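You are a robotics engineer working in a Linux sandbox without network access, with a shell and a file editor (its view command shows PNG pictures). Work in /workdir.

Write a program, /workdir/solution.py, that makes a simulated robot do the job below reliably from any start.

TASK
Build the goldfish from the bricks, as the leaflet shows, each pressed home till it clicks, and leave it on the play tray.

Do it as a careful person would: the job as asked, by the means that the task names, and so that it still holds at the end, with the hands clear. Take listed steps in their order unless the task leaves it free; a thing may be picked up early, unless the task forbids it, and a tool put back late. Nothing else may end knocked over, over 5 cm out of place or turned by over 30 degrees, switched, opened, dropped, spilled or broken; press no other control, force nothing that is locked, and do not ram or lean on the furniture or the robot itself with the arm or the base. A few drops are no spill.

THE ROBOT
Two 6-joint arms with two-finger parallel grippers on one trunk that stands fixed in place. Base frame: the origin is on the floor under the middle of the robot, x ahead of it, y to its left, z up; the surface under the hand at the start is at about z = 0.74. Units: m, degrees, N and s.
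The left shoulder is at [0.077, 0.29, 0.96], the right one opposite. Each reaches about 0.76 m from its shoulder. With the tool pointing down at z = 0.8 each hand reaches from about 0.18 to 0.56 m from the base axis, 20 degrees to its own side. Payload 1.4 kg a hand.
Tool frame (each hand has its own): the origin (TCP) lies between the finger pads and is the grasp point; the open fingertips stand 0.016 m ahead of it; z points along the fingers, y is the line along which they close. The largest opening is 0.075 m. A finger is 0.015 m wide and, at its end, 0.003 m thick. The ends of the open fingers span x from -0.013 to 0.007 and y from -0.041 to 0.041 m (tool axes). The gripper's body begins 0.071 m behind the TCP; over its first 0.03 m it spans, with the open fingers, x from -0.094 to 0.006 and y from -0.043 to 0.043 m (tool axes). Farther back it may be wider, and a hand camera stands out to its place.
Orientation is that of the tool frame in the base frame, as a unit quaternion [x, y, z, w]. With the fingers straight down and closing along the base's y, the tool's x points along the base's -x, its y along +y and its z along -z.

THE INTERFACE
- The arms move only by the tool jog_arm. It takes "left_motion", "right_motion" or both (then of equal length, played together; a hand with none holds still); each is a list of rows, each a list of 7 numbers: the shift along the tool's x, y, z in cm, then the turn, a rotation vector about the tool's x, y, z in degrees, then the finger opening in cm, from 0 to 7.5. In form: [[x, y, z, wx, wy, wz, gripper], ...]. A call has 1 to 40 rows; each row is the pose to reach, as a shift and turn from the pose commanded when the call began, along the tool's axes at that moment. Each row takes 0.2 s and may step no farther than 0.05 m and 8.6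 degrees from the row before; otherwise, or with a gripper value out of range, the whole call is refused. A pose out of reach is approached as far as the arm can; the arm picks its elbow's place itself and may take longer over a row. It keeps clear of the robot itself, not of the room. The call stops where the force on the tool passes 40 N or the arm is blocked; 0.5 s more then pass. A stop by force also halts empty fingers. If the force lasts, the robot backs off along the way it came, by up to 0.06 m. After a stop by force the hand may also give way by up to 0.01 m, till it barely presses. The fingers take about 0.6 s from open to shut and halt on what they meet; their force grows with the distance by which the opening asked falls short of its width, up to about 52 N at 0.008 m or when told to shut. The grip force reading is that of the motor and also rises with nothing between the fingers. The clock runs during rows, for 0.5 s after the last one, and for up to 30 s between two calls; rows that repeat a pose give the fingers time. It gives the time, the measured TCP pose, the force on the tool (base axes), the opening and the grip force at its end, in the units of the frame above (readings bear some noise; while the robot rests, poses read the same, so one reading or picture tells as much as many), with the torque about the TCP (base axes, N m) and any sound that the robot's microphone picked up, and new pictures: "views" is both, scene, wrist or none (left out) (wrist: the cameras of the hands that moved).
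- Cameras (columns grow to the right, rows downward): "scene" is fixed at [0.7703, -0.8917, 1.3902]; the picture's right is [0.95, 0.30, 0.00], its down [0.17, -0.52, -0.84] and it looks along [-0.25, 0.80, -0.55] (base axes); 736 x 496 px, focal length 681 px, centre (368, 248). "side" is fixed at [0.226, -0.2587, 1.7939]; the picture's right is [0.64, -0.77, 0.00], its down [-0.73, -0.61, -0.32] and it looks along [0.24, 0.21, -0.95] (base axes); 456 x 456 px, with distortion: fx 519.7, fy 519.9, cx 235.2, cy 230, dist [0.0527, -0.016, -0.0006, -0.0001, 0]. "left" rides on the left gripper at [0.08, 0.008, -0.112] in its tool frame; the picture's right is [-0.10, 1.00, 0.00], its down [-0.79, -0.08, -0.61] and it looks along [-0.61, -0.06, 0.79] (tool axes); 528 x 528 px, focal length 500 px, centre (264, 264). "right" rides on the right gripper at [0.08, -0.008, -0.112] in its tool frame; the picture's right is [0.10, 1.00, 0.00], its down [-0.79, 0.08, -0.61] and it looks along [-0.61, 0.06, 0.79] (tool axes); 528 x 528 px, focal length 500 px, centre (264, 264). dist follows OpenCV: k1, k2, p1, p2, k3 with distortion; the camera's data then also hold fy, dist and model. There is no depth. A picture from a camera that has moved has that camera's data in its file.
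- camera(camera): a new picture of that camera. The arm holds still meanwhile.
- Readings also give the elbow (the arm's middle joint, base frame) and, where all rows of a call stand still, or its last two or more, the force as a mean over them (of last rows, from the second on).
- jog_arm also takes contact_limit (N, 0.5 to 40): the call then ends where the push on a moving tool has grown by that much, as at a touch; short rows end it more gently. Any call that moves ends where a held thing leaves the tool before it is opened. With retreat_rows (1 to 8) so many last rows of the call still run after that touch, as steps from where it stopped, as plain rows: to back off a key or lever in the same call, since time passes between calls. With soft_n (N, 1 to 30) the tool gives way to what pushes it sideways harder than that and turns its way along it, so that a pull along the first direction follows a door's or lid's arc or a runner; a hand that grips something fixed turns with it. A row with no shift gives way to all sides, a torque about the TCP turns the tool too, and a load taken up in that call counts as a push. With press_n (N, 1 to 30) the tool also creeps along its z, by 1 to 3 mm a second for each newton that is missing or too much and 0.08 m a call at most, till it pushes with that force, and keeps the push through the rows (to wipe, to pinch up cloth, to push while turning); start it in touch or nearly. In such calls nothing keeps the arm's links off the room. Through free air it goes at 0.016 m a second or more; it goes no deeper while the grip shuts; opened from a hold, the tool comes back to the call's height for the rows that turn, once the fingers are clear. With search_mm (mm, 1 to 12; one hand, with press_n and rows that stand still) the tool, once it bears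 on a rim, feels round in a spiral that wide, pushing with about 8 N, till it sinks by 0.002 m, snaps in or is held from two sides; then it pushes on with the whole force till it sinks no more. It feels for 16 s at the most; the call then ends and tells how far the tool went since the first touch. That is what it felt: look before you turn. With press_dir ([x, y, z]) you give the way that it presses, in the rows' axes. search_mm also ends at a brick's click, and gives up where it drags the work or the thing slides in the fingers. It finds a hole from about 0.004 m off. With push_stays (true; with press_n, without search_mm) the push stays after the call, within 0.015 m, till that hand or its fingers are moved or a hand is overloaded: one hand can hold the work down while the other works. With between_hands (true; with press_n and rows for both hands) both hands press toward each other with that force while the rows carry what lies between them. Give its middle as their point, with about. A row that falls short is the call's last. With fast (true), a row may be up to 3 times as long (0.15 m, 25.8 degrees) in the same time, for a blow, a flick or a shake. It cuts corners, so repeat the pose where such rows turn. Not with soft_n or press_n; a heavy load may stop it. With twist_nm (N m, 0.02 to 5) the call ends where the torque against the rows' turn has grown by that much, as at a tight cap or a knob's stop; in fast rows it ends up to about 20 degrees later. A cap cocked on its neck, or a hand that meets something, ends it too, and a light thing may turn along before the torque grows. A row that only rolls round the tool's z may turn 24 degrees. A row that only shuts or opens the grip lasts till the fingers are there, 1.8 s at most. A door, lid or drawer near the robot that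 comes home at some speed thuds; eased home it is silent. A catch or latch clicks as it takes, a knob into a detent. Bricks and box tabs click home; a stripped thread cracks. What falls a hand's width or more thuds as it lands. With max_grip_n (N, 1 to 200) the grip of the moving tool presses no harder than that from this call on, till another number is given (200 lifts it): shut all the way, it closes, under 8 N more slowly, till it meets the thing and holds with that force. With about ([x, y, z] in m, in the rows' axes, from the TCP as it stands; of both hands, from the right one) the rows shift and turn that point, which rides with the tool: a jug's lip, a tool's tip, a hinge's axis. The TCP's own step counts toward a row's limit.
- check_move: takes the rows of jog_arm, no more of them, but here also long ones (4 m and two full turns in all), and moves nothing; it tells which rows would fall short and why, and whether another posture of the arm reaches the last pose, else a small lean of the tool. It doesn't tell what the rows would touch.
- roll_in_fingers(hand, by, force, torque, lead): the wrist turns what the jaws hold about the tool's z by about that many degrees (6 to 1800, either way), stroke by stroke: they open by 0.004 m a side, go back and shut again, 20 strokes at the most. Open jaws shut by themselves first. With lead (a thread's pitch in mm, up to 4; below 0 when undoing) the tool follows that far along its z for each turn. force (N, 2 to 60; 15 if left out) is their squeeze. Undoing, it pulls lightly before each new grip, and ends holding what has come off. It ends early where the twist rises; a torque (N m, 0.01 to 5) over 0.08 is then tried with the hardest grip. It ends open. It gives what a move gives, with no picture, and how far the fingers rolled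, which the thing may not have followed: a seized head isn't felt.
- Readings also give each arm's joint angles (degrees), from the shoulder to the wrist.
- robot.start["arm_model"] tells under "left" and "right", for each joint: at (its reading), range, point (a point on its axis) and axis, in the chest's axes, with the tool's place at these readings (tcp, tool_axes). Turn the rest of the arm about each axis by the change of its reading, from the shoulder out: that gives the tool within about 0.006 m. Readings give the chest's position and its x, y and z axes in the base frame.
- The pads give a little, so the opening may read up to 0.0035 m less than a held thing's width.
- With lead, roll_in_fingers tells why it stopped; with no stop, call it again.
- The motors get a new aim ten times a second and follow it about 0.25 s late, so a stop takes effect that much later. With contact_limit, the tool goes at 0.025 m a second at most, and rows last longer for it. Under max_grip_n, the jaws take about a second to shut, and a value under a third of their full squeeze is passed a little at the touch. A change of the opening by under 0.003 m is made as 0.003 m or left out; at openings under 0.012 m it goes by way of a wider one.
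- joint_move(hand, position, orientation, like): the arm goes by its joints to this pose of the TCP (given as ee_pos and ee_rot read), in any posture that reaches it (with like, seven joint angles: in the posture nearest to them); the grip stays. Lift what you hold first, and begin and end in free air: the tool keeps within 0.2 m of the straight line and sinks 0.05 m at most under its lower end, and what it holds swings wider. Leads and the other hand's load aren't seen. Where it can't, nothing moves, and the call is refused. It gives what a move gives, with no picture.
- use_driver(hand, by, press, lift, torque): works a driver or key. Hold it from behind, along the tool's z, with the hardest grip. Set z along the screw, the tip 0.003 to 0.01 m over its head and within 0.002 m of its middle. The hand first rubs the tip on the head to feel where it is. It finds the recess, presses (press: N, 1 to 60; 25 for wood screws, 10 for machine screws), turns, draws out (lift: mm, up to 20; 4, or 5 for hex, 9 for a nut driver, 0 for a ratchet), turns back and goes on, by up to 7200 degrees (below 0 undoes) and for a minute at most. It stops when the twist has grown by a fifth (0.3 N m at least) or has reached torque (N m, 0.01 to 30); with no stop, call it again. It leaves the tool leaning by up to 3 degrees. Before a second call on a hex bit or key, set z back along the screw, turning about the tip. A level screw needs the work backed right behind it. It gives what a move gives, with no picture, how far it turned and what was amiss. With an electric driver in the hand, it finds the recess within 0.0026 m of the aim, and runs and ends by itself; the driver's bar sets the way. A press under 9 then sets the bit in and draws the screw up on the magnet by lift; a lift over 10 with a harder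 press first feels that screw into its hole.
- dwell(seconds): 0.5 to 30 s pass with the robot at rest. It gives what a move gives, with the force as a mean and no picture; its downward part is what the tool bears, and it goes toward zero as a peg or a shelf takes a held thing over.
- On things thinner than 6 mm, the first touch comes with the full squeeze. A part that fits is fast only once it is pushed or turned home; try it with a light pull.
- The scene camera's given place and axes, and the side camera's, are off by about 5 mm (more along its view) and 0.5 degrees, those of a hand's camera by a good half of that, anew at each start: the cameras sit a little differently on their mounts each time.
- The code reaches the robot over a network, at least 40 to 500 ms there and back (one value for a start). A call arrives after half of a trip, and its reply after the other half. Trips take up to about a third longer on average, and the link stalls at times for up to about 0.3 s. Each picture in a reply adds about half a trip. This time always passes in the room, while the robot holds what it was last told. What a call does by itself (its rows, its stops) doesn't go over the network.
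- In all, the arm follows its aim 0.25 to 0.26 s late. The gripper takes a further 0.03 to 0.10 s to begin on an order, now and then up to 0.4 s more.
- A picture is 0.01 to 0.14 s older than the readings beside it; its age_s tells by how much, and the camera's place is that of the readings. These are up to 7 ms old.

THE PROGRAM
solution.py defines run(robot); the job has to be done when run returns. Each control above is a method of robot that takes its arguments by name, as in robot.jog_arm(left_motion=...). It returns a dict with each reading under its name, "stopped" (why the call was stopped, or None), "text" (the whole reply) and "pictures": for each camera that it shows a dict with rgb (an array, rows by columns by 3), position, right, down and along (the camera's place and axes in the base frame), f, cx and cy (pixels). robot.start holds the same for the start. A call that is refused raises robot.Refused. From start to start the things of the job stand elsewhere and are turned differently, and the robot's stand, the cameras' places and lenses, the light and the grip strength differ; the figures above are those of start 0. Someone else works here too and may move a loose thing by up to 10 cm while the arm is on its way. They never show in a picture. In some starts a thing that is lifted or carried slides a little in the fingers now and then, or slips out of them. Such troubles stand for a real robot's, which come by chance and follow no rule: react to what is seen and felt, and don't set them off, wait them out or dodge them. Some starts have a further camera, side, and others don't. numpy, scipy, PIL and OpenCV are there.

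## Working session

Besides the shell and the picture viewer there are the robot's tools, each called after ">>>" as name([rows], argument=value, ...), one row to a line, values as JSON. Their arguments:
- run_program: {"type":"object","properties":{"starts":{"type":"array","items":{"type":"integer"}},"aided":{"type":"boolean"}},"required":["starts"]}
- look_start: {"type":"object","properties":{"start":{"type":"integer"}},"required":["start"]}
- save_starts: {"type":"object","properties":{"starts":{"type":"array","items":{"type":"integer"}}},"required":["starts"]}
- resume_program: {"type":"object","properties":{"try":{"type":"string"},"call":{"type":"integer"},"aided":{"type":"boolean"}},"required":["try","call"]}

Start 0 reads:
clock: 0.0
left_ee_pos: [0.3056, 0.1413, 0.9564]
left_ee_rot: [0.0, 1.0, 0.002, 0.008]
left_ft_force: [0.4, 0.1, -0.3]
left_moment: [-0.01, 0.0, -0.01]
left_grip_width: 0.075
left_grip_force: 0.1
left_joint angles: [29.0, 12.2, 0.0, 96.3, 70.8, 90.6, 29.0]
left_elbow: [0.126, 0.2631, 1.2179]
right_ee_pos: [0.3126, -0.5395, 0.9576]
right_ee_rot: [0.002, 1.0, -0.006, 0.006]
right_ft_force: [-0.6, 0.3, -0.5]
right_moment: [-0.01, -0.01, -0.02]
right_grip_width: 0.075
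right_grip_force: 0.0
right_joint angles: [-38.9, 23.4, 0.0, 81.3, 74.3, 90.1, -38.7]
right_elbow: [0.1571, -0.378, 1.2021]
chest position: [0.0, 0.0001, 0.9599]
chest axes: [[1.0, 0.0, 0.0], [0.0, 1.0, 0.0], [0.0, 0.0, 1.0]]
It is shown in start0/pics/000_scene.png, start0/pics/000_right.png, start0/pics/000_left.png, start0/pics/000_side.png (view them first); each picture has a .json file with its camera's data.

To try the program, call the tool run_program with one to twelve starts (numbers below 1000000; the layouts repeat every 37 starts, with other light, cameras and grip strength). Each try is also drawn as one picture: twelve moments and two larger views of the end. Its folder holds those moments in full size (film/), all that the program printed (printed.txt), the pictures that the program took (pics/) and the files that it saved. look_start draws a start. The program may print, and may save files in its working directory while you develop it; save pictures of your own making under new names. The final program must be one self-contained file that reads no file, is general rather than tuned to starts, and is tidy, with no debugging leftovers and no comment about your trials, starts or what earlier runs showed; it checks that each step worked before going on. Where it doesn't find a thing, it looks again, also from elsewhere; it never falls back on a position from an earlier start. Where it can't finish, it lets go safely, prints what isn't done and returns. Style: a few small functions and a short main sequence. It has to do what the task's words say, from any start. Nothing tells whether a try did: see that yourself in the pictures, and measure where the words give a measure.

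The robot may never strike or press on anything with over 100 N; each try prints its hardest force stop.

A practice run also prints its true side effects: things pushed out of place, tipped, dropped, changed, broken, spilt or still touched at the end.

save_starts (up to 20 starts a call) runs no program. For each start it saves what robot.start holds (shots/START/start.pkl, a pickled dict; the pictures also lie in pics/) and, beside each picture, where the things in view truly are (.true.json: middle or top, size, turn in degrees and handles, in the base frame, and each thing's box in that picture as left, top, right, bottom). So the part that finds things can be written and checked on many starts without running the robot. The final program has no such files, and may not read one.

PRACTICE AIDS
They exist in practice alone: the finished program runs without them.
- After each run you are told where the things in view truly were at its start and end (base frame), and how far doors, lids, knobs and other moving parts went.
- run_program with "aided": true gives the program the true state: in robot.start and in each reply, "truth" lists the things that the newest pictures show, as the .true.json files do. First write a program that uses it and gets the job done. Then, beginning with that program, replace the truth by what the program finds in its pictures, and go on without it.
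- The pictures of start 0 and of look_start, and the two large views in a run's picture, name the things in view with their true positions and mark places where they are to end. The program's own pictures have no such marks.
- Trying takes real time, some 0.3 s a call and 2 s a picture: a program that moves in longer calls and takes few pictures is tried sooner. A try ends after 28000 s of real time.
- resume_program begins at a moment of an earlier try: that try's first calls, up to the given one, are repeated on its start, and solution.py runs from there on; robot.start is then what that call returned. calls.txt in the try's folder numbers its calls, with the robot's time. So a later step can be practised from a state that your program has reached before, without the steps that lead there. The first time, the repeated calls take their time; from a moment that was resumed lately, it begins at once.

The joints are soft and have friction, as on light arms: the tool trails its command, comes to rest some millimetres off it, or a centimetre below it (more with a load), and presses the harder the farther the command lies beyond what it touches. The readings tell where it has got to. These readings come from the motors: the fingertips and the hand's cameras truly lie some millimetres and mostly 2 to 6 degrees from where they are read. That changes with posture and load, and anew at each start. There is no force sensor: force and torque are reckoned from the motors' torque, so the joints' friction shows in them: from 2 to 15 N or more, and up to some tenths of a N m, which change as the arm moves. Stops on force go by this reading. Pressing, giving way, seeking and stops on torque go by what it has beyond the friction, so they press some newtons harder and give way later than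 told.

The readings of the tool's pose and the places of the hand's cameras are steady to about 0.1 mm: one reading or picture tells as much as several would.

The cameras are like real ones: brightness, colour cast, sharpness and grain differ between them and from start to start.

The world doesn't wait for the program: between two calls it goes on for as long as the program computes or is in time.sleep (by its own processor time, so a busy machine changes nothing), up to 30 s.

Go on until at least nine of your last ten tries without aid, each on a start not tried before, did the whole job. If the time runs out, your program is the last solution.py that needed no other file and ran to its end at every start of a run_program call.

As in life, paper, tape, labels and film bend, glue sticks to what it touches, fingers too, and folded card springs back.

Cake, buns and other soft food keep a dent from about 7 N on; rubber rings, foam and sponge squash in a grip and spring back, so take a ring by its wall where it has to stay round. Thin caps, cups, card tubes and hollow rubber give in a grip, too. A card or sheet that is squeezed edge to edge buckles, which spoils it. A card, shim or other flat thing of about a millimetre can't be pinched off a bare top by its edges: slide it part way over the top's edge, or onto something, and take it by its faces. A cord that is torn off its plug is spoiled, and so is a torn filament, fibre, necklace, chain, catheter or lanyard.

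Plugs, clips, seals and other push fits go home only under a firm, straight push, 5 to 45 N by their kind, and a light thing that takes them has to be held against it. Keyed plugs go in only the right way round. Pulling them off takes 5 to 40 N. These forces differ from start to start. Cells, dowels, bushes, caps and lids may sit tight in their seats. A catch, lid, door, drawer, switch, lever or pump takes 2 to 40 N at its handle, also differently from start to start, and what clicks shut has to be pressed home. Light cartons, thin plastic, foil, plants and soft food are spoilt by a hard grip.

```bash
cd /workdir; ls -laR . | head -50; cat start0/pics/*.json; nproc; free -g; python3 -c "import cv2, numpy, scipy; print(cv2.__version__, numpy.__version__, scipy.__version__)"
```

```text
.:
total 16
drwxr-xr-x  4 agent agent 4096 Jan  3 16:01 .
drwxr-xr-x 22 root  root  4096 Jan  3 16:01 ..
drwxr-xr-x  2 agent agent 4096 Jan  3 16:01 pics
drwxr-xr-x  3 agent agent 4096 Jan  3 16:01 start0

./pics:
total 8
drwxr-xr-x 2 agent agent 4096 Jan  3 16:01 .
drwxr-xr-x 4 agent agent 4096 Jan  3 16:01 ..

./start0:
total 12
drwxr-xr-x 3 agent agent 4096 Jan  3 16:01 .
drwxr-xr-x 4 agent agent 4096 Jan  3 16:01 ..
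drwxr-xr-x 2 agent agent 4096 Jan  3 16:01 pics

./start0/pics:
total 1580
drwxr-xr-x 2 agent agent   4096 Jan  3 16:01 .
drwxr-xr-x 3 agent agent   4096 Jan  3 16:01 ..
-rw-r--r-- 1 agent agent    195 Jan  1  1970 000_left.json
-rw-r--r-- 1 agent agent 429254 Jan  1  1970 000_left.png
-rw-r--r-- 1 agent agent    198 Jan  1  1970 000_right.json
-rw-r--r-- 1 agent agent 258433 Jan  1  1970 000_right.png
-rw-r--r-- 1 agent agent    198 Jan  1  1970 000_scene.json
-rw-r--r-- 1 agent agent 577466 Jan  1  1970 000_scene.png
-rw-r--r-- 1 agent agent    277 Jan  1  1970 000_side.json
-rw-r--r-- 1 agent agent 321797 Jan  1  1970 000_side.png
{"position": [0.2242, 0.1484, 1.0659], "right": [0.0965, 0.9954, 0.0042], "down": [0.7772, -0.078, 0.6245], "along": [0.6219, -0.057, -0.781], "f": 499.5, "cx": 264.0, "cy": 264.0, "age_s": 0.11}{"position": [0.2322, -0.5464, 1.0683], "right": [-0.0946, 0.9954, -0.0143], "down": [0.7794, 0.083, 0.621], "along": [0.6194, 0.0476, -0.7837], "f": 499.5, "cx": 264.0, "cy": 264.0, "age_s": 0.094}{"position": [0.7703, -0.8917, 1.3902], "right": [0.9533, 0.3019, 0.0], "down": [0.1652, -0.5218, -0.8369], "along": [-0.2527, 0.7979, -0.5473], "f": 681.4, "cx": 368.0, "cy": 248.0, "age_s": 0.107}{"position": [0.226, -0.2587, 1.7939], "right": [0.6421, -0.7666, 0.0], "down": [-0.7264, -0.6085, -0.3193], "along": [0.2448, 0.2051, -0.9476], "f": 519.7, "cx": 235.2, "cy": 230.0, "fy": 519.9, "dist": [0.0527, -0.016, -0.0006, -0.0001, 0], "model": "radial", "age_s": 0.084}2
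               total        used        free      shared  buff/cache   available
Mem:               3           0           3           0           0           3
Swap:              0           0           0
4.12.0 2.3.5 1.16.1
```

View /workdir/start0/pics/000_scene.png

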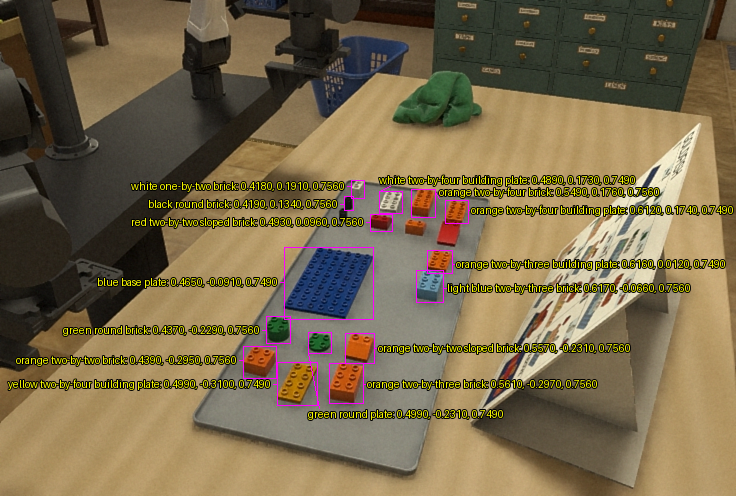

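View /workdir/start0/pics/000_right.png

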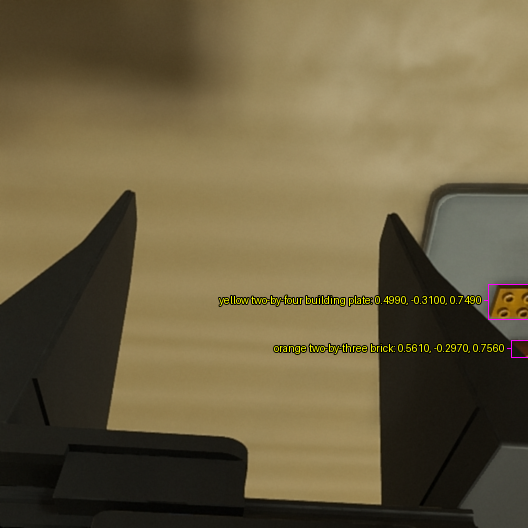

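View /workdir/start0/pics/000_left.png

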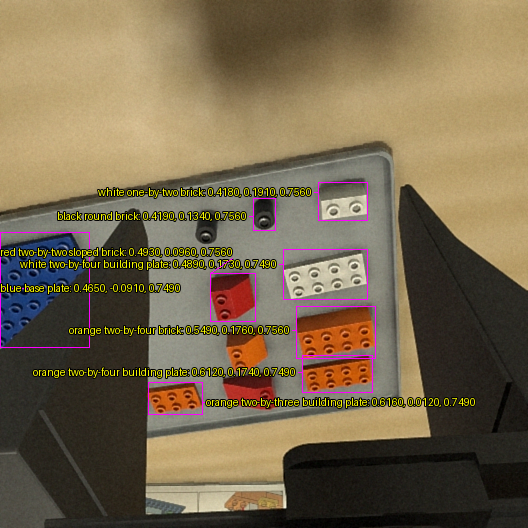

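View /workdir/start0/pics/000_side.png

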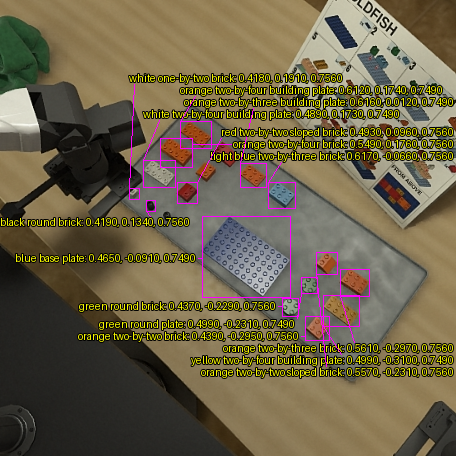

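>>> save_starts(starts=[0,1,2,3,4,5,6,7,8,9,10,11,12,13,14,15,16,17,18,19])

```text
shots/0: start.pkl, pics/000_scene.true.json, pics/000_right.true.json, pics/000_left.true.json, pics/000_side.true.json
shots/1: start.pkl, pics/000_scene.true.json, pics/000_right.true.json, pics/000_left.true.json, pics/000_side.true.json
shots/2: start.pkl, pics/000_scene.true.json, pics/000_right.true.json, pics/000_left.true.json, pics/000_side.true.json
shots/3: start.pkl, pics/000_scene.true.json, pics/000_right.true.json, pics/000_left.true.json, pics/000_side.true.json
shots/4: start.pkl, pics/000_scene.true.json, pics/000_right.true.json, pics/000_left.true.json, pics/000_side.true.json
shots/5: start.pkl, pics/000_scene.true.json, pics/000_right.true.json, pics/000_left.true.json, pics/000_side.true.json
shots/6: start.pkl, pics/000_scene.true.json, pics/000_right.true.json, pics/000_left.true.json, pics/000_side.true.json
shots/7: start.pkl, pics/000_scene.true.json, pics/000_right.true.json, pics/000_left.true.json, pics/000_side.true.json
shots/8: start.pkl, pics/000_scene.true.json, pics/000_right.true.json, pics/000_left.true.json, pics/000_side.true.json
shots/9: start.pkl, pics/000_scene.true.json, pics/000_right.true.json, pics/000_left.true.json, pics/000_side.true.json
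shots/10: start.pkl, pics/000_scene.true.json, pics/000_right.true.json, pics/000_left.true.json, pics/000_side.true.json
shots/11: start.pkl, pics/000_scene.true.json, pics/000_right.true.json, pics/000_left.true.json, pics/000_side.true.json
shots/12: start.pkl, pics/000_scene.true.json, pics/000_right.true.json, pics/000_left.true.json, pics/000_side.true.json
shots/13: start.pkl, pics/000_scene.true.json, pics/000_right.true.json, pics/000_left.true.json, pics/000_side.true.json
shots/14: start.pkl, pics/000_scene.true.json, pics/000_right.true.json, pics/000_left.true.json, pics/000_side.true.json
shots/15: start.pkl, pics/000_scene.true.json, pics/000_right.true.json, pics/000_left.true.json, pics/000_side.true.json
shots/16: start.pkl, pics/000_scene.true.json, pics/000_right.true.json, pics/000_left.true.json, pics/000_side.true.json
shots/17: start.pkl, pics/000_scene.true.json, pics/000_right.true.json, pics/000_left.true.json, pics/000_side.true.json
shots/18: start.pkl, pics/000_scene.true.json, pics/000_right.true.json, pics/000_left.true.json, pics/000_side.true.json
shots/19: start.pkl, pics/000_scene.true.json, pics/000_right.true.json, pics/000_left.true.json, pics/000_side.true.json
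```

>>> look_start(start=1)

```text
clock: 0.0
left_ee_pos: [0.2501, 0.477, 1.0024]
left_ee_rot: [-0.004, 1.0, 0.007, -0.004]
left_ft_force: [1.1, -0.2, 1.1]
left_moment: [0.02, -0.02, -0.02]
left_grip_width: 0.075
left_grip_force: 0.1
left_joint angles: [-36.6, 4.7, 0.0, 94.6, 80.5, 91.0, -36.1]
left_elbow: [0.0929, 0.3252, 1.2229]
right_ee_pos: [0.2746, -0.4473, 1.0056]
right_ee_rot: [0.002, 1.0, -0.003, 0.002]
right_ft_force: [1.0, -0.8, -0.3]
right_moment: [-0.01, -0.01, -0.02]
right_grip_width: 0.075
right_grip_force: 0.1
right_joint angles: [-29.5, 5.4, 0.0, 93.0, 81.2, 90.3, -29.3]
right_elbow: [0.099, -0.3221, 1.2228]
chest position: [0.0001, 0.0, 0.9599]
chest axes: [[1.0, 0.0005, 0.0], [-0.0005, 1.0, 0.0], [0.0, 0.0, 1.0]]
pictures: runs/002_start1/pics/000_scene.png, runs/002_start1/pics/000_right.png, runs/002_start1/pics/000_left.png, runs/002_start1/pics/000_side.png
```

>>> save_starts(starts=[20,21,22,23,24,25,26,27,28,29,30,31,32,33,34,35,36])

```text
shots/20: start.pkl, pics/000_scene.true.json, pics/000_right.true.json, pics/000_left.true.json, pics/000_side.true.json
shots/21: start.pkl, pics/000_scene.true.json, pics/000_right.true.json, pics/000_left.true.json, pics/000_side.true.json
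shots/22: start.pkl, pics/000_scene.true.json, pics/000_right.true.json, pics/000_left.true.json, pics/000_side.true.json
shots/23: start.pkl, pics/000_scene.true.json, pics/000_right.true.json, pics/000_left.true.json, pics/000_side.true.json
shots/24: start.pkl, pics/000_scene.true.json, pics/000_right.true.json, pics/000_left.true.json, pics/000_side.true.json
shots/25: start.pkl, pics/000_scene.true.json, pics/000_right.true.json, pics/000_left.true.json, pics/000_side.true.json
shots/26: start.pkl, pics/000_scene.true.json, pics/000_right.true.json, pics/000_left.true.json, pics/000_side.true.json
shots/27: start.pkl, pics/000_scene.true.json, pics/000_right.true.json, pics/000_left.true.json, pics/000_side.true.json
shots/28: start.pkl, pics/000_scene.true.json, pics/000_right.true.json, pics/000_left.true.json, pics/000_side.true.json
shots/29: start.pkl, pics/000_scene.true.json, pics/000_right.true.json, pics/000_left.true.json, pics/000_side.true.json
shots/30: start.pkl, pics/000_scene.true.json, pics/000_right.true.json, pics/000_left.true.json, pics/000_side.true.json
shots/31: start.pkl, pics/000_scene.true.json, pics/000_right.true.json, pics/000_left.true.json, pics/000_side.true.json
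shots/32: start.pkl, pics/000_scene.true.json, pics/000_right.true.json, pics/000_left.true.json, pics/000_side.true.json
shots/33: start.pkl, pics/000_scene.true.json, pics/000_right.true.json, pics/000_left.true.json, pics/000_side.true.json
shots/34: start.pkl, pics/000_scene.true.json, pics/000_right.true.json, pics/000_left.true.json, pics/000_side.true.json
shots/35: start.pkl, pics/000_scene.true.json, pics/000_right.true.json, pics/000_left.true.json, pics/000_side.true.json
shots/36: start.pkl, pics/000_scene.true.json, pics/000_right.true.json, pics/000_left.true.json, pics/000_side.true.json
```

```bash
cd /workdir; ls shots/0 shots/0/pics; cat shots/0/pics/000_scene.true.json; echo; cat shots/0/pics/000_side.true.json; python3 -c "
import pickle
d=pickle.load(open('shots/0/start.pkl','rb'))
for k,v in d.items():
    if k=='pictures':
        for c,p in v.items(): print(c,{a:(b if a!='rgb' else b.shape) for a,b in p.items()})
    else: print(k,repr(v))
"
```

```text
shots/0:
pics
start.pkl

shots/0/pics:
000_left.json
000_left.png
000_left.true.json
000_right.json
000_right.png
000_right.true.json
000_scene.json
000_scene.png
000_scene.true.json
000_side.json
000_side.png
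000_side.true.json
{"time_s": 0.0, "things": [{"name": "play tray", "top": [0.532, -0.088, 0.744], "size": [0.634, 0.274], "yaw": -89.0}, {"name": "blue base plate", "centre": [0.465, -0.091, 0.749], "size": [0.16, 0.096, 0.011], "yaw": 92.0, "tilt": 0, "foot_top_z": [0.744, 0.755], "box": [284, 247, 373, 319]}, {"name": "light blue two-by-three brick", "centre": [0.617, -0.066, 0.756], "size": [0.048, 0.032, 0.023], "yaw": -89.0, "tilt": 0, "foot_top_z": [0.744, 0.767], "box": [416, 270, 443, 302]}, {"name": "green round brick", "centre": [0.437, -0.229, 0.756], "size": [0.032, 0.032, 0.023], "yaw": -87.0, "tilt": 0, "foot_top_z": [0.744, 0.767], "box": [266, 316, 290, 343]}, {"name": "white two-by-four building plate", "centre": [0.489, 0.173, 0.749], "size": [0.064, 0.032, 0.011], "yaw": -86.0, "tilt": 0, "foot_top_z": [0.744, 0.755], "box": [379, 191, 402, 213]}, {"name": "green round plate", "centre": [0.499, -0.231, 0.749], "size": [0.032, 0.032, 0.011], "yaw": 93.0, "tilt": 0, "foot_top_z": [0.744, 0.755], "box": [308, 332, 331, 353]}, {"name": "orange two-by-four brick", "centre": [0.549, 0.176, 0.756], "size": [0.064, 0.032, 0.023], "yaw": 93.0, "tilt": 0, "foot_top_z": [0.744, 0.767], "box": [411, 189, 435, 217]}, {"name": "orange two-by-three brick", "centre": [0.561, -0.297, 0.756], "size": [0.048, 0.032, 0.023], "yaw": 94.0, "tilt": 0, "foot_top_z": [0.744, 0.767], "box": [329, 363, 363, 403]}, {"name": "yellow two-by-four building plate", "centre": [0.499, -0.31, 0.749], "size": [0.064, 0.032, 0.011], "yaw": 92.0, "tilt": 0, "foot_top_z": [0.744, 0.755], "box": [277, 362, 317, 405]}, {"name": "orange two-by-three building plate", "centre": [0.616, 0.012, 0.749], "size": [0.048, 0.032, 0.011], "yaw": -90.0, "tilt": 0, "foot_top_z": [0.744, 0.755], "box": [427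, 250, 452, 273]}, {"name": "orange two-by-four building plate", "centre": [0.612, 0.174, 0.749], "size": [0.064, 0.032, 0.011], "yaw": -88.0, "tilt": 0, "foot_top_z": [0.744, 0.755], "box": [445, 200, 468, 223]}, {"name": "orange two-by-two brick", "centre": [0.439, -0.295, 0.756], "size": [0.032, 0.032, 0.023], "yaw": -91.0, "tilt": 0, "foot_top_z": [0.744, 0.767], "box": [243, 346, 276, 378]}, {"name": "orange two-by-two sloped brick", "centre": [0.557, -0.231, 0.756], "size": [0.032, 0.032, 0.023], "yaw": -90.0, "tilt": 0, "foot_top_z": [0.744, 0.767], "box": [345, 333, 374, 363]}, {"name": "red two-by-two sloped brick", "centre": [0.493, 0.096, 0.756], "size": [0.032, 0.032, 0.023], "yaw": 89.0, "tilt": 0, "foot_top_z": [0.744, 0.767], "box": [370, 214, 392, 231]}, {"name": "white one-by-two brick", "centre": [0.418, 0.191, 0.756], "size": [0.032, 0.016, 0.023], "yaw": -92.0, "tilt": 0, "foot_top_z": [0.744, 0.767], "box": [351, 180, 364, 198]}, {"name": "black round brick", "centre": [0.419, 0.134, 0.756], "size": [0.016, 0.016, 0.023], "yaw": 93.0, "tilt": 0, "foot_top_z": [0.744, 0.767], "box": [344, 196, 353, 210]}]}
{"time_s": 0.0, "things": [{"name": "play tray", "top": [0.532, -0.088, 0.744], "size": [0.634, 0.274], "yaw": -89.0}, {"name": "blue base plate", "centre": [0.465, -0.091, 0.749], "size": [0.16, 0.096, 0.011], "yaw": 92.0, "tilt": 0, "foot_top_z": [0.744, 0.755], "box": [202, 216, 290, 297]}, {"name": "light blue two-by-three brick", "centre": [0.617, -0.066, 0.756], "size": [0.048, 0.032, 0.023], "yaw": -89.0, "tilt": 0, "foot_top_z": [0.744, 0.767], "box": [268, 182, 295, 208]}, {"name": "green round brick", "centre": [0.437, -0.229, 0.756], "size": [0.032, 0.032, 0.023], "yaw": -87.0, "tilt": 0, "foot_top_z": [0.744, 0.767], "box": [282, 298, 298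, 316]}, {"name": "white two-by-four building plate", "centre": [0.489, 0.173, 0.749], "size": [0.064, 0.032, 0.011], "yaw": -86.0, "tilt": 0, "foot_top_z": [0.744, 0.755], "box": [143, 160, 175, 187]}, {"name": "green round plate", "centre": [0.499, -0.231, 0.749], "size": [0.032, 0.032, 0.011], "yaw": 93.0, "tilt": 0, "foot_top_z": [0.744, 0.755], "box": [301, 277, 317, 293]}, {"name": "orange two-by-four brick", "centre": [0.549, 0.176, 0.756], "size": [0.064, 0.032, 0.023], "yaw": 93.0, "tilt": 0, "foot_top_z": [0.744, 0.767], "box": [160, 138, 192, 167]}, {"name": "orange two-by-three brick", "centre": [0.561, -0.297, 0.756], "size": [0.048, 0.032, 0.023], "yaw": 94.0, "tilt": 0, "foot_top_z": [0.744, 0.767], "box": [340, 269, 369, 296]}, {"name": "yellow two-by-four building plate", "centre": [0.499, -0.31, 0.749], "size": [0.064, 0.032, 0.011], "yaw": 92.0, "tilt": 0, "foot_top_z": [0.744, 0.755], "box": [323, 295, 359, 326]}, {"name": "orange two-by-three building plate", "centre": [0.616, 0.012, 0.749], "size": [0.048, 0.032, 0.011], "yaw": -90.0, "tilt": 0, "foot_top_z": [0.744, 0.755], "box": [240, 163, 266, 187]}, {"name": "orange two-by-four building plate", "centre": [0.612, 0.174, 0.749], "size": [0.064, 0.032, 0.011], "yaw": -88.0, "tilt": 0, "foot_top_z": [0.744, 0.755], "box": [180, 121, 211, 148]}, {"name": "orange two-by-two brick", "centre": [0.439, -0.295, 0.756], "size": [0.032, 0.032, 0.023], "yaw": -91.0, "tilt": 0, "foot_top_z": [0.744, 0.767], "box": [305, 316, 329, 340]}, {"name": "orange two-by-two sloped brick", "centre": [0.557, -0.231, 0.756], "size": [0.032, 0.032, 0.023], "yaw": -90.0, "tilt": 0, "foot_top_z": [0.744, 0.767], "box": [316, 252, 337, 274]}, {"name": "red two-by-two sloped brick", "centre": [0.493, 0.096, 0.756], "size": [0.032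, 0.032, 0.023], "yaw": 89.0, "tilt": 0, "foot_top_z": [0.744, 0.767], "box": [177, 182, 197, 203]}, {"name": "white one-by-two brick", "centre": [0.418, 0.191, 0.756], "size": [0.032, 0.016, 0.023], "yaw": -92.0, "tilt": 0, "foot_top_z": [0.744, 0.767], "box": [129, 188, 139, 199]}, {"name": "black round brick", "centre": [0.419, 0.134, 0.756], "size": [0.016, 0.016, 0.023], "yaw": 93.0, "tilt": 0, "foot_top_z": [0.744, 0.767], "box": [146, 200, 155, 211]}]}stopped None
text 'clock: 0.0\nleft_ee_pos: [0.3056, 0.1413, 0.9564]\nleft_ee_rot: [0.0, 1.0, 0.002, 0.008]\nleft_ft_force: [0.4, 0.1, -0.3]\nleft_moment: [-0.01, 0.0, -0.01]\nleft_grip_width: 0.075\nleft_grip_force: 0.1\nleft_joint angles: [29.0, 12.2, 0.0, 96.3, 70.8, 90.6, 29.0]\nleft_elbow: [0.126, 0.2631, 1.2179]\nright_ee_pos: [0.3126, -0.5395, 0.9576]\nright_ee_rot: [0.002, 1.0, -0.006, 0.006]\nright_ft_force: [-0.6, 0.3, -0.5]\nright_moment: [-0.01, -0.01, -0.02]\nright_grip_width: 0.075\nright_grip_force: 0.0\nright_joint angles: [-38.9, 23.4, 0.0, 81.3, 74.3, 90.1, -38.7]\nright_elbow: [0.1571, -0.378, 1.2021]\nchest position: [0.0, 0.0001, 0.9599]\nchest axes: [[1.0, 0.0, 0.0], [0.0, 1.0, 0.0], [0.0, 0.0, 1.0]]'
clock 0.0
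left_ee_pos [0.3056, 0.1413, 0.9564]
left_ee_rot [0.0, 1.0, 0.002, 0.008]
left_ft_force [0.4, 0.1, -0.3]
left_moment [-0.01, 0.0, -0.01]
left_grip_width 0.075
left_grip_force 0.1
left_joint angles [29.0, 12.2, 0.0, 96.3, 70.8, 90.6, 29.0]
left_elbow [0.126, 0.2631, 1.2179]
right_ee_pos [0.3126, -0.5395, 0.9576]
right_ee_rot [0.002, 1.0, -0.006, 0.006]
right_ft_force [-0.6, 0.3, -0.5]
right_moment [-0.01, -0.01, -0.02]
right_grip_width 0.075
right_grip_force 0.0
right_joint angles [-38.9, 23.4, 0.0, 81.3, 74.3, 90.1, -38.7]
right_elbow [0.1571, -0.378, 1.2021]
chest position [0.0, 0.0001, 0.9599]
chest axes [[1.0, 0.0, 0.0], [0.0, 1.0, 0.0], [0.0, 0.0, 1.0]]
scene {'position': array([ 0.7703, -0.8917,  1.3902]), 'right': array([0.9533, 0.3019, 0.    ]), 'down': array([ 0.1652, -0.5218, -0.8369]), 'along': array([-0.2527,  0.7979, -0.5473]), 'f': 681.4, 'cx': 368.0, 'cy': 248.0, 'age_s': 0.107, 'rgb': (496, 736, 3)}
right {'position': array([ 0.2322, -0.5464,  1.0683]), 'right': array([-0.0946,  0.9954, -0.0143]), 'down': array([0.7794, 0.083 , 0.621 ]), 'along': array([ 0.6194,  0.0476, -0.7837]), 'f': 499.5, 'cx': 264.0, 'cy': 264.0, 'age_s': 0.094, 'rgb': (528, 528, 3)}
left {'position': array([0.2242, 0.1484, 1.0659]), 'right': array([0.0965, 0.9954, 0.0042]), 'down': array([ 0.7772, -0.078 ,  0.6245]), 'along': array([ 0.6219, -0.057 , -0.781 ]), 'f': 499.5, 'cx': 264.0, 'cy': 264.0, 'age_s': 0.11, 'rgb': (528, 528, 3)}
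side {'position': array([ 0.226 , -0.2587,  1.7939]), 'right': array([ 0.6421, -0.7666,  0.    ]), 'down': array([-0.7264, -0.6085, -0.3193]), 'along': array([ 0.2448,  0.2051, -0.9476]), 'f': 519.7, 'cx': 235.2, 'cy': 230.0, 'fy': 519.9, 'dist': array([ 0.0527, -0.016 , -0.0006, -0.0001,  0.    ]), 'model': 'radial', 'age_s': 0.084, 'rgb': (456, 456, 3)}
arm_model {'left': {'at': [29.01, 12.22, 0.0, 96.26, 70.82, 90.6, 28.97], 'range': [[-148.0, 173.0], [-88.0, 118.0], [0.0, 0.0], [2.0, 175.0], [-88.0, 88.0], [2.0, 178.0], [-118.0, 118.0]], 'point': [[0.06, 0.3, -0.0409], [0.0775, 0.2903, 0.0], [0.0775, 0.2903, 0.0], [0.1264, 0.2632, 0.258], [0.3462, 0.1413, 0.2372], [0.3816, 0.1217, 0.1637], [0.3476, 0.141, 0.128]], 'axis': [[0.0, 0.0, -1.0], [0.4849, 0.8746, 0.0], [0.0, 0.0, 0.0], [0.4849, 0.8746, 0.0], [0.4849, 0.8746, 0.0], [0.8745, -0.4849, 0.0121], [-0.0157, -0.0033, 0.9999]], 'slides': [False, False, False, False, False, False, False], 'tcp': [0.3056, 0.1414, -0.0037], 'tool_axes': [[-0.9999, 0.0007, -0.0157], [0.0006, 1.0, 0.0034], [0.0157, 0.0033, -0.9999]]}, 'right': {'at': [-38.89, 23.39, 0.0, 81.25, 74.35, 90.12, -38.66], 'range': [[-148.0, 173.0], [-88.0, 118.0], [0.0, 0.0], [2.0, 175.0], [-88.0, 88.0], [2.0, 178.0], [-118.0, 118.0]], 'point': [[0.06, -0.3, -0.0409], [0.0756, -0.3125, 0.0], [0.0756, -0.3125, 0.0], [0.1572, -0.3783, 0.2423], [0.3535, -0.5367, 0.2384], [0.3852, -0.5623, 0.1651], [0.3549, -0.538, 0.1291]], 'axis': [[0.0, 0.0, 1.0], [0.6279, 0.7783, 0.0], [0.0, 0.0, 0.0], [0.6279, 0.7783, 0.0], [0.6279, 0.7783, 0.0], [-0.7782, 0.6278, -0.0175], [0.0124, -0.0126, -0.9998]], 'slides': [False, False, False, False, False, False, False], 'tcp': [0.3125, -0.5395, -0.0024], 'tool_axes': [[-0.9999, 0.0041, -0.0124], [0.0042, 0.9999, -0.0125], [0.0124,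 -0.0126, -0.9998]]}}
```

```bash
cd /workdir; mkdir -p dev; cat > dev/m1.py <<'E'
import pickle, numpy as np, cv2, json
for part,rng in enumerate([range(0,12),range(12,24),range(24,37)]):
    ims=[]
    for s in rng:
        d=pickle.load(open(f'shots/{s}/start.pkl','rb'))
        im=d['pictures']['scene']['rgb'][...,::-1].copy()
        im=cv2.resize(im,(552,372),interpolation=cv2.INTER_AREA)
        cv2.putText(im,str(s),(5,25),0,0.9,(0,255,255),2)
        ims.append(im)
    while len(ims)%3: ims.append(ims[0]*0)
    cv2.imwrite(f'dev/m_{part}.png',np.vstack([np.hstack(ims[i:i+3]) for i in range(0,len(ims),3)]))
for s in range(37):
    d=pickle.load(open(f'shots/{s}/start.pkl','rb'))
    th={}
    for c in d['pictures']:
        for t in json.load(open(f'shots/{s}/pics/000_{c}.true.json'))['things']:
            th[t['name']]=t
    p=d['pictures']
    print(s,list(p),p['scene']['position'],p['scene']['f'],p['scene']['rgb'].shape,p['left']['f'],p['left']['rgb'].shape, th.get('play tray'), th.get('blue base plate',{}).get('centre'),th.get('blue base plate',{}).get('yaw'),len(th))
E
python3 dev/m1.py
```

```text
0 ['scene', 'right', 'left', 'side'] [ 0.7703 -0.8917  1.3902] 681.4 (496, 736, 3) 499.5 (528, 528, 3) {'name': 'play tray', 'top': [0.532, -0.088, 0.744], 'size': [0.634, 0.274], 'yaw': -89.0} [0.465, -0.091, 0.749] 92.0 16
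1 ['scene', 'right', 'left', 'side'] [ 0.4272 -0.802   1.419 ] 681.4 (496, 736, 3) 499.5 (528, 528, 3) {'name': 'play tray', 'top': [0.518, 0.089, 0.744], 'size': [0.634, 0.274], 'yaw': 88.0} [0.585, 0.088, 0.749] -91.0 16
2 ['scene', 'right', 'left', 'side'] [0.9399 0.626  1.4001] 580.1 (496, 736, 3) 499.5 (528, 528, 3) {'name': 'play tray', 'top': [0.501, -0.027, 0.744], 'size': [0.634, 0.274], 'yaw': 94.0} [0.567, -0.02, 0.749] -84.0 16
3 ['scene', 'right', 'left', 'side'] [1.1869 0.4161 1.3855] 549.9 (496, 736, 3) 499.5 (528, 528, 3) {'name': 'play tray', 'top': [0.448, -0.025, 0.744], 'size': [0.634, 0.274], 'yaw': -102.0} [0.382, -0.012, 0.749] 79.0 16
4 ['scene', 'right', 'left', 'side'] [ 0.2659 -0.5492  1.6727] 681.4 (496, 736, 3) 499.5 (528, 528, 3) {'name': 'play tray', 'top': [0.516, -0.01, 0.744], 'size': [0.634, 0.274], 'yaw': -89.0} [0.449, -0.012, 0.749] 92.0 16
5 ['scene', 'right', 'left', 'side'] [ 1.2383 -0.174   1.4201] 681.4 (496, 736, 3) 499.5 (528, 528, 3) {'name': 'play tray', 'top': [0.525, 0.019, 0.744], 'size': [0.634, 0.274], 'yaw': 101.0} [0.59, 0.032, 0.749] -78.0 16
6 ['scene', 'right', 'left', 'side'] [-0.0441  0.2988  1.6762] 672.4 (496, 736, 3) 499.5 (528, 528, 3) {'name': 'play tray', 'top': [0.513, 0.015, 0.744], 'size': [0.634, 0.274], 'yaw': 84.0} [0.58, 0.009, 0.749] -95.0 16
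7 ['scene', 'right', 'left', 'side'] [ 0.231  -0.4517  1.6579] 681.4 (496, 736, 3) 499.5 (528, 528, 3) {'name': 'play tray', 'top': [0.499, 0.062, 0.744], 'size': [0.634, 0.274], 'yaw': -82.0} [0.433, 0.051, 0.749] 99.0 16
8 ['scene', 'right', 'left', 'side'] [ 0.2475 -0.5164  1.6647] 681.4 (496, 736, 3) 499.5 (528, 528, 3) {'name': 'play tray', 'top': [0.486, 0.087, 0.744], 'size': [0.634, 0.274], 'yaw': -83.0} [0.42, 0.077, 0.749] 99.0 16
9 ['scene', 'right', 'left', 'side'] [ 0.1987 -0.5058  1.6518] 681.4 (496, 736, 3) 499.5 (528, 528, 3) {'name': 'play tray', 'top': [0.534, 0.034, 0.744], 'size': [0.634, 0.274], 'yaw': -97.0} [0.467, 0.041, 0.749] 84.0 16
10 ['scene', 'right', 'left', 'side'] [ 0.1489 -0.571   1.5917] 520.5 (496, 736, 3) 499.5 (528, 528, 3) {'name': 'play tray', 'top': [0.482, 0.106, 0.744], 'size': [0.634, 0.274], 'yaw': 104.0} [0.546, 0.124, 0.749] -75.0 16
11 ['scene', 'right', 'left', 'side'] [ 0.5185 -0.6429  1.5643] 681.4 (496, 736, 3) 499.5 (528, 528, 3) {'name': 'play tray', 'top': [0.513, 0.205, 0.744], 'size': [0.634, 0.274], 'yaw': 92.0} [0.58, 0.209, 0.749] -87.0 16
12 ['scene', 'right', 'left', 'side'] [ 0.082  -0.4835  1.6812] 681.4 (496, 736, 3) 499.5 (528, 528, 3) {'name': 'play tray', 'top': [0.504, -0.005, 0.744], 'size': [0.634, 0.274], 'yaw': -88.0} [0.438, -0.008, 0.749] 93.0 16
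13 ['scene', 'right', 'left', 'side'] [0.3541 0.6832 1.6083] 681.4 (496, 736, 3) 499.5 (528, 528, 3) {'name': 'play tray', 'top': [0.547, -0.023, 0.744], 'size': [0.634, 0.274], 'yaw': -86.0} [0.481, -0.029, 0.749] 95.0 16
14 ['scene', 'right', 'left', 'side'] [1.1722 0.1409 1.5073] 633.1 (496, 736, 3) 499.5 (528, 528, 3) {'name': 'play tray', 'top': [0.507, 0.006, 0.744], 'size': [0.634, 0.274], 'yaw': -99.0} [0.441, 0.014, 0.749] 83.0 16
15 ['scene', 'right', 'left', 'side'] [0.2927 0.691  1.6168] 681.4 (496, 736, 3) 499.5 (528, 528, 3) {'name': 'play tray', 'top': [0.521, -0.021, 0.744], 'size': [0.634, 0.274], 'yaw': -94.0} [0.454, -0.018, 0.749] 87.0 16
16 ['scene', 'right', 'left', 'side'] [ 1.0257 -0.5222  1.4203] 582.5 (496, 736, 3) 499.5 (528, 528, 3) {'name': 'play tray', 'top': [0.498, 0.066, 0.744], 'size': [0.634, 0.274], 'yaw': -82.0} [0.432, 0.056, 0.749] 99.0 16
17 ['scene', 'right', 'left', 'side'] [0.2492 0.6763 1.577 ] 681.4 (496, 736, 3) 499.5 (528, 528, 3) {'name': 'play tray', 'top': [0.506, 0.071, 0.744], 'size': [0.634, 0.274], 'yaw': 70.0} [0.569, 0.05, 0.749] -109.0 16
18 ['scene', 'right', 'left', 'side'] [0.7783 0.7904 1.3784] 629.1 (496, 736, 3) 499.5 (528, 528, 3) {'name': 'play tray', 'top': [0.517, 0.003, 0.744], 'size': [0.634, 0.274], 'yaw': 91.0} [0.584, 0.005, 0.749] -88.0 16
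19 ['scene', 'right', 'left', 'side'] [0.251  0.5187 1.64  ] 681.4 (496, 736, 3) 499.5 (528, 528, 3) {'name': 'play tray', 'top': [0.518, -0.021, 0.744], 'size': [0.634, 0.274], 'yaw': 95.0} [0.585, -0.014, 0.749] -84.0 16
20 ['scene', 'right', 'left', 'side'] [0.3109 0.6227 1.6222] 681.4 (496, 736, 3) 499.5 (528, 528, 3) {'name': 'play tray', 'top': [0.52, -0.093, 0.744], 'size': [0.634, 0.274], 'yaw': -110.0} [0.457, -0.072, 0.749] 72.0 16
21 ['scene', 'right', 'left', 'side'] [0.2641 0.5131 1.6615] 681.4 (496, 736, 3) 499.5 (528, 528, 3) {'name': 'play tray', 'top': [0.487, -0.144, 0.744], 'size': [0.634, 0.274], 'yaw': -99.0} [0.421, -0.134, 0.749] 82.0 16
22 ['scene', 'right', 'left', 'side'] [0.3254 0.7788 1.4407] 673.6 (496, 736, 3) 499.5 (528, 528, 3) {'name': 'play tray', 'top': [0.484, 0.053, 0.744], 'size': [0.634, 0.274], 'yaw': 108.0} [0.547, 0.076, 0.749] -71.0 16
23 ['scene', 'right', 'left', 'side'] [ 1.0388 -0.3514  1.5963] 636.3 (496, 736, 3) 499.5 (528, 528, 3) {'name': 'play tray', 'top': [0.461, 0.013, 0.744], 'size': [0.634, 0.274], 'yaw': -83.0} [0.395, 0.004, 0.749] 98.0 16
24 ['scene', 'right', 'left', 'side'] [ 0.2718 -0.6918  1.5926] 541.2 (496, 736, 3) 499.5 (528, 528, 3) {'name': 'play tray', 'top': [0.538, -0.104, 0.744], 'size': [0.634, 0.274], 'yaw': -78.0} [0.472, -0.119, 0.749] 103.0 16
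25 ['scene', 'right', 'left', 'side'] [0.2938 0.6893 1.591 ] 681.4 (496, 736, 3) 499.5 (528, 528, 3) {'name': 'play tray', 'top': [0.526, 0.005, 0.744], 'size': [0.634, 0.274], 'yaw': -90.0} [0.459, 0.004, 0.749] 91.0 16
26 ['scene', 'right', 'left', 'side'] [ 0.0798 -0.4304  1.6161] 490.1 (496, 736, 3) 499.5 (528, 528, 3) {'name': 'play tray', 'top': [0.505, 0.082, 0.744], 'size': [0.634, 0.274], 'yaw': -82.0} [0.439, 0.072, 0.749] 99.0 16
27 ['scene', 'right', 'left', 'side'] [0.3416 0.5257 1.6751] 673.9 (496, 736, 3) 499.5 (528, 528, 3) {'name': 'play tray', 'top': [0.474, -0.026, 0.744], 'size': [0.634, 0.274], 'yaw': 81.0} [0.54, -0.035, 0.749] -97.0 16
28 ['scene', 'right', 'left', 'side'] [ 0.531  -0.7038  1.5322] 681.4 (496, 736, 3) 499.5 (528, 528, 3) {'name': 'play tray', 'top': [0.408, 0.081, 0.744], 'size': [0.634, 0.274], 'yaw': 99.0} [0.474, 0.093, 0.749] -79.0 16
29 ['scene', 'right', 'left', 'side'] [ 0.345  -0.7091  1.376 ] 594.9 (496, 736, 3) 499.5 (528, 528, 3) {'name': 'play tray', 'top': [0.525, 0.013, 0.744], 'size': [0.634, 0.274], 'yaw': -93.0} [0.458, 0.015, 0.749] 88.0 16
30 ['scene', 'right', 'left', 'side'] [ 1.1601 -0.0144  1.493 ] 681.4 (496, 736, 3) 499.5 (528, 528, 3) {'name': 'play tray', 'top': [0.53, 0.006, 0.744], 'size': [0.634, 0.274], 'yaw': -83.0} [0.464, -0.003, 0.749] 98.0 16
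31 ['scene', 'right', 'left', 'side'] [ 0.3203 -0.6347  1.6242] 681.4 (496, 736, 3) 499.5 (528, 528, 3) {'name': 'play tray', 'top': [0.519, 0.058, 0.744], 'size': [0.634, 0.274], 'yaw': 73.0} [0.584, 0.04, 0.749] -106.0 16
32 ['scene', 'right', 'left', 'side'] [0.3167 0.601  1.6439] 633.5 (496, 736, 3) 499.5 (528, 528, 3) {'name': 'play tray', 'top': [0.444, 0.02, 0.744], 'size': [0.634, 0.274], 'yaw': 75.0} [0.508, 0.004, 0.749] -104.0 16
33 ['scene', 'right', 'left', 'side'] [ 0.2421 -0.5226  1.6646] 681.4 (496, 736, 3) 499.5 (528, 528, 3) {'name': 'play tray', 'top': [0.496, 0.143, 0.744], 'size': [0.634, 0.274], 'yaw': 81.0} [0.562, 0.134, 0.749] -98.0 16
34 ['scene', 'right', 'left', 'side'] [ 0.7523 -0.6677  1.4609] 681.4 (496, 736, 3) 499.5 (528, 528, 3) {'name': 'play tray', 'top': [0.502, 0.103, 0.744], 'size': [0.634, 0.274], 'yaw': -88.0} [0.435, 0.099, 0.749] 93.0 16
35 ['scene', 'right', 'left', 'side'] [0.9708 0.4631 1.4832] 547.4 (496, 736, 3) 499.5 (528, 528, 3) {'name': 'play tray', 'top': [0.545, 0.001, 0.744], 'size': [0.634, 0.274], 'yaw': -92.0} [0.478, 0.001, 0.749] 90.0 16
36 ['scene', 'right', 'left', 'side'] [ 0.2309 -0.5487  1.6298] 681.4 (496, 736, 3) 499.5 (528, 528, 3) {'name': 'play tray', 'top': [0.555, -0.005, 0.744], 'size': [0.634, 0.274], 'yaw': -89.0} [0.489, -0.008, 0.749] 92.0 16
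```

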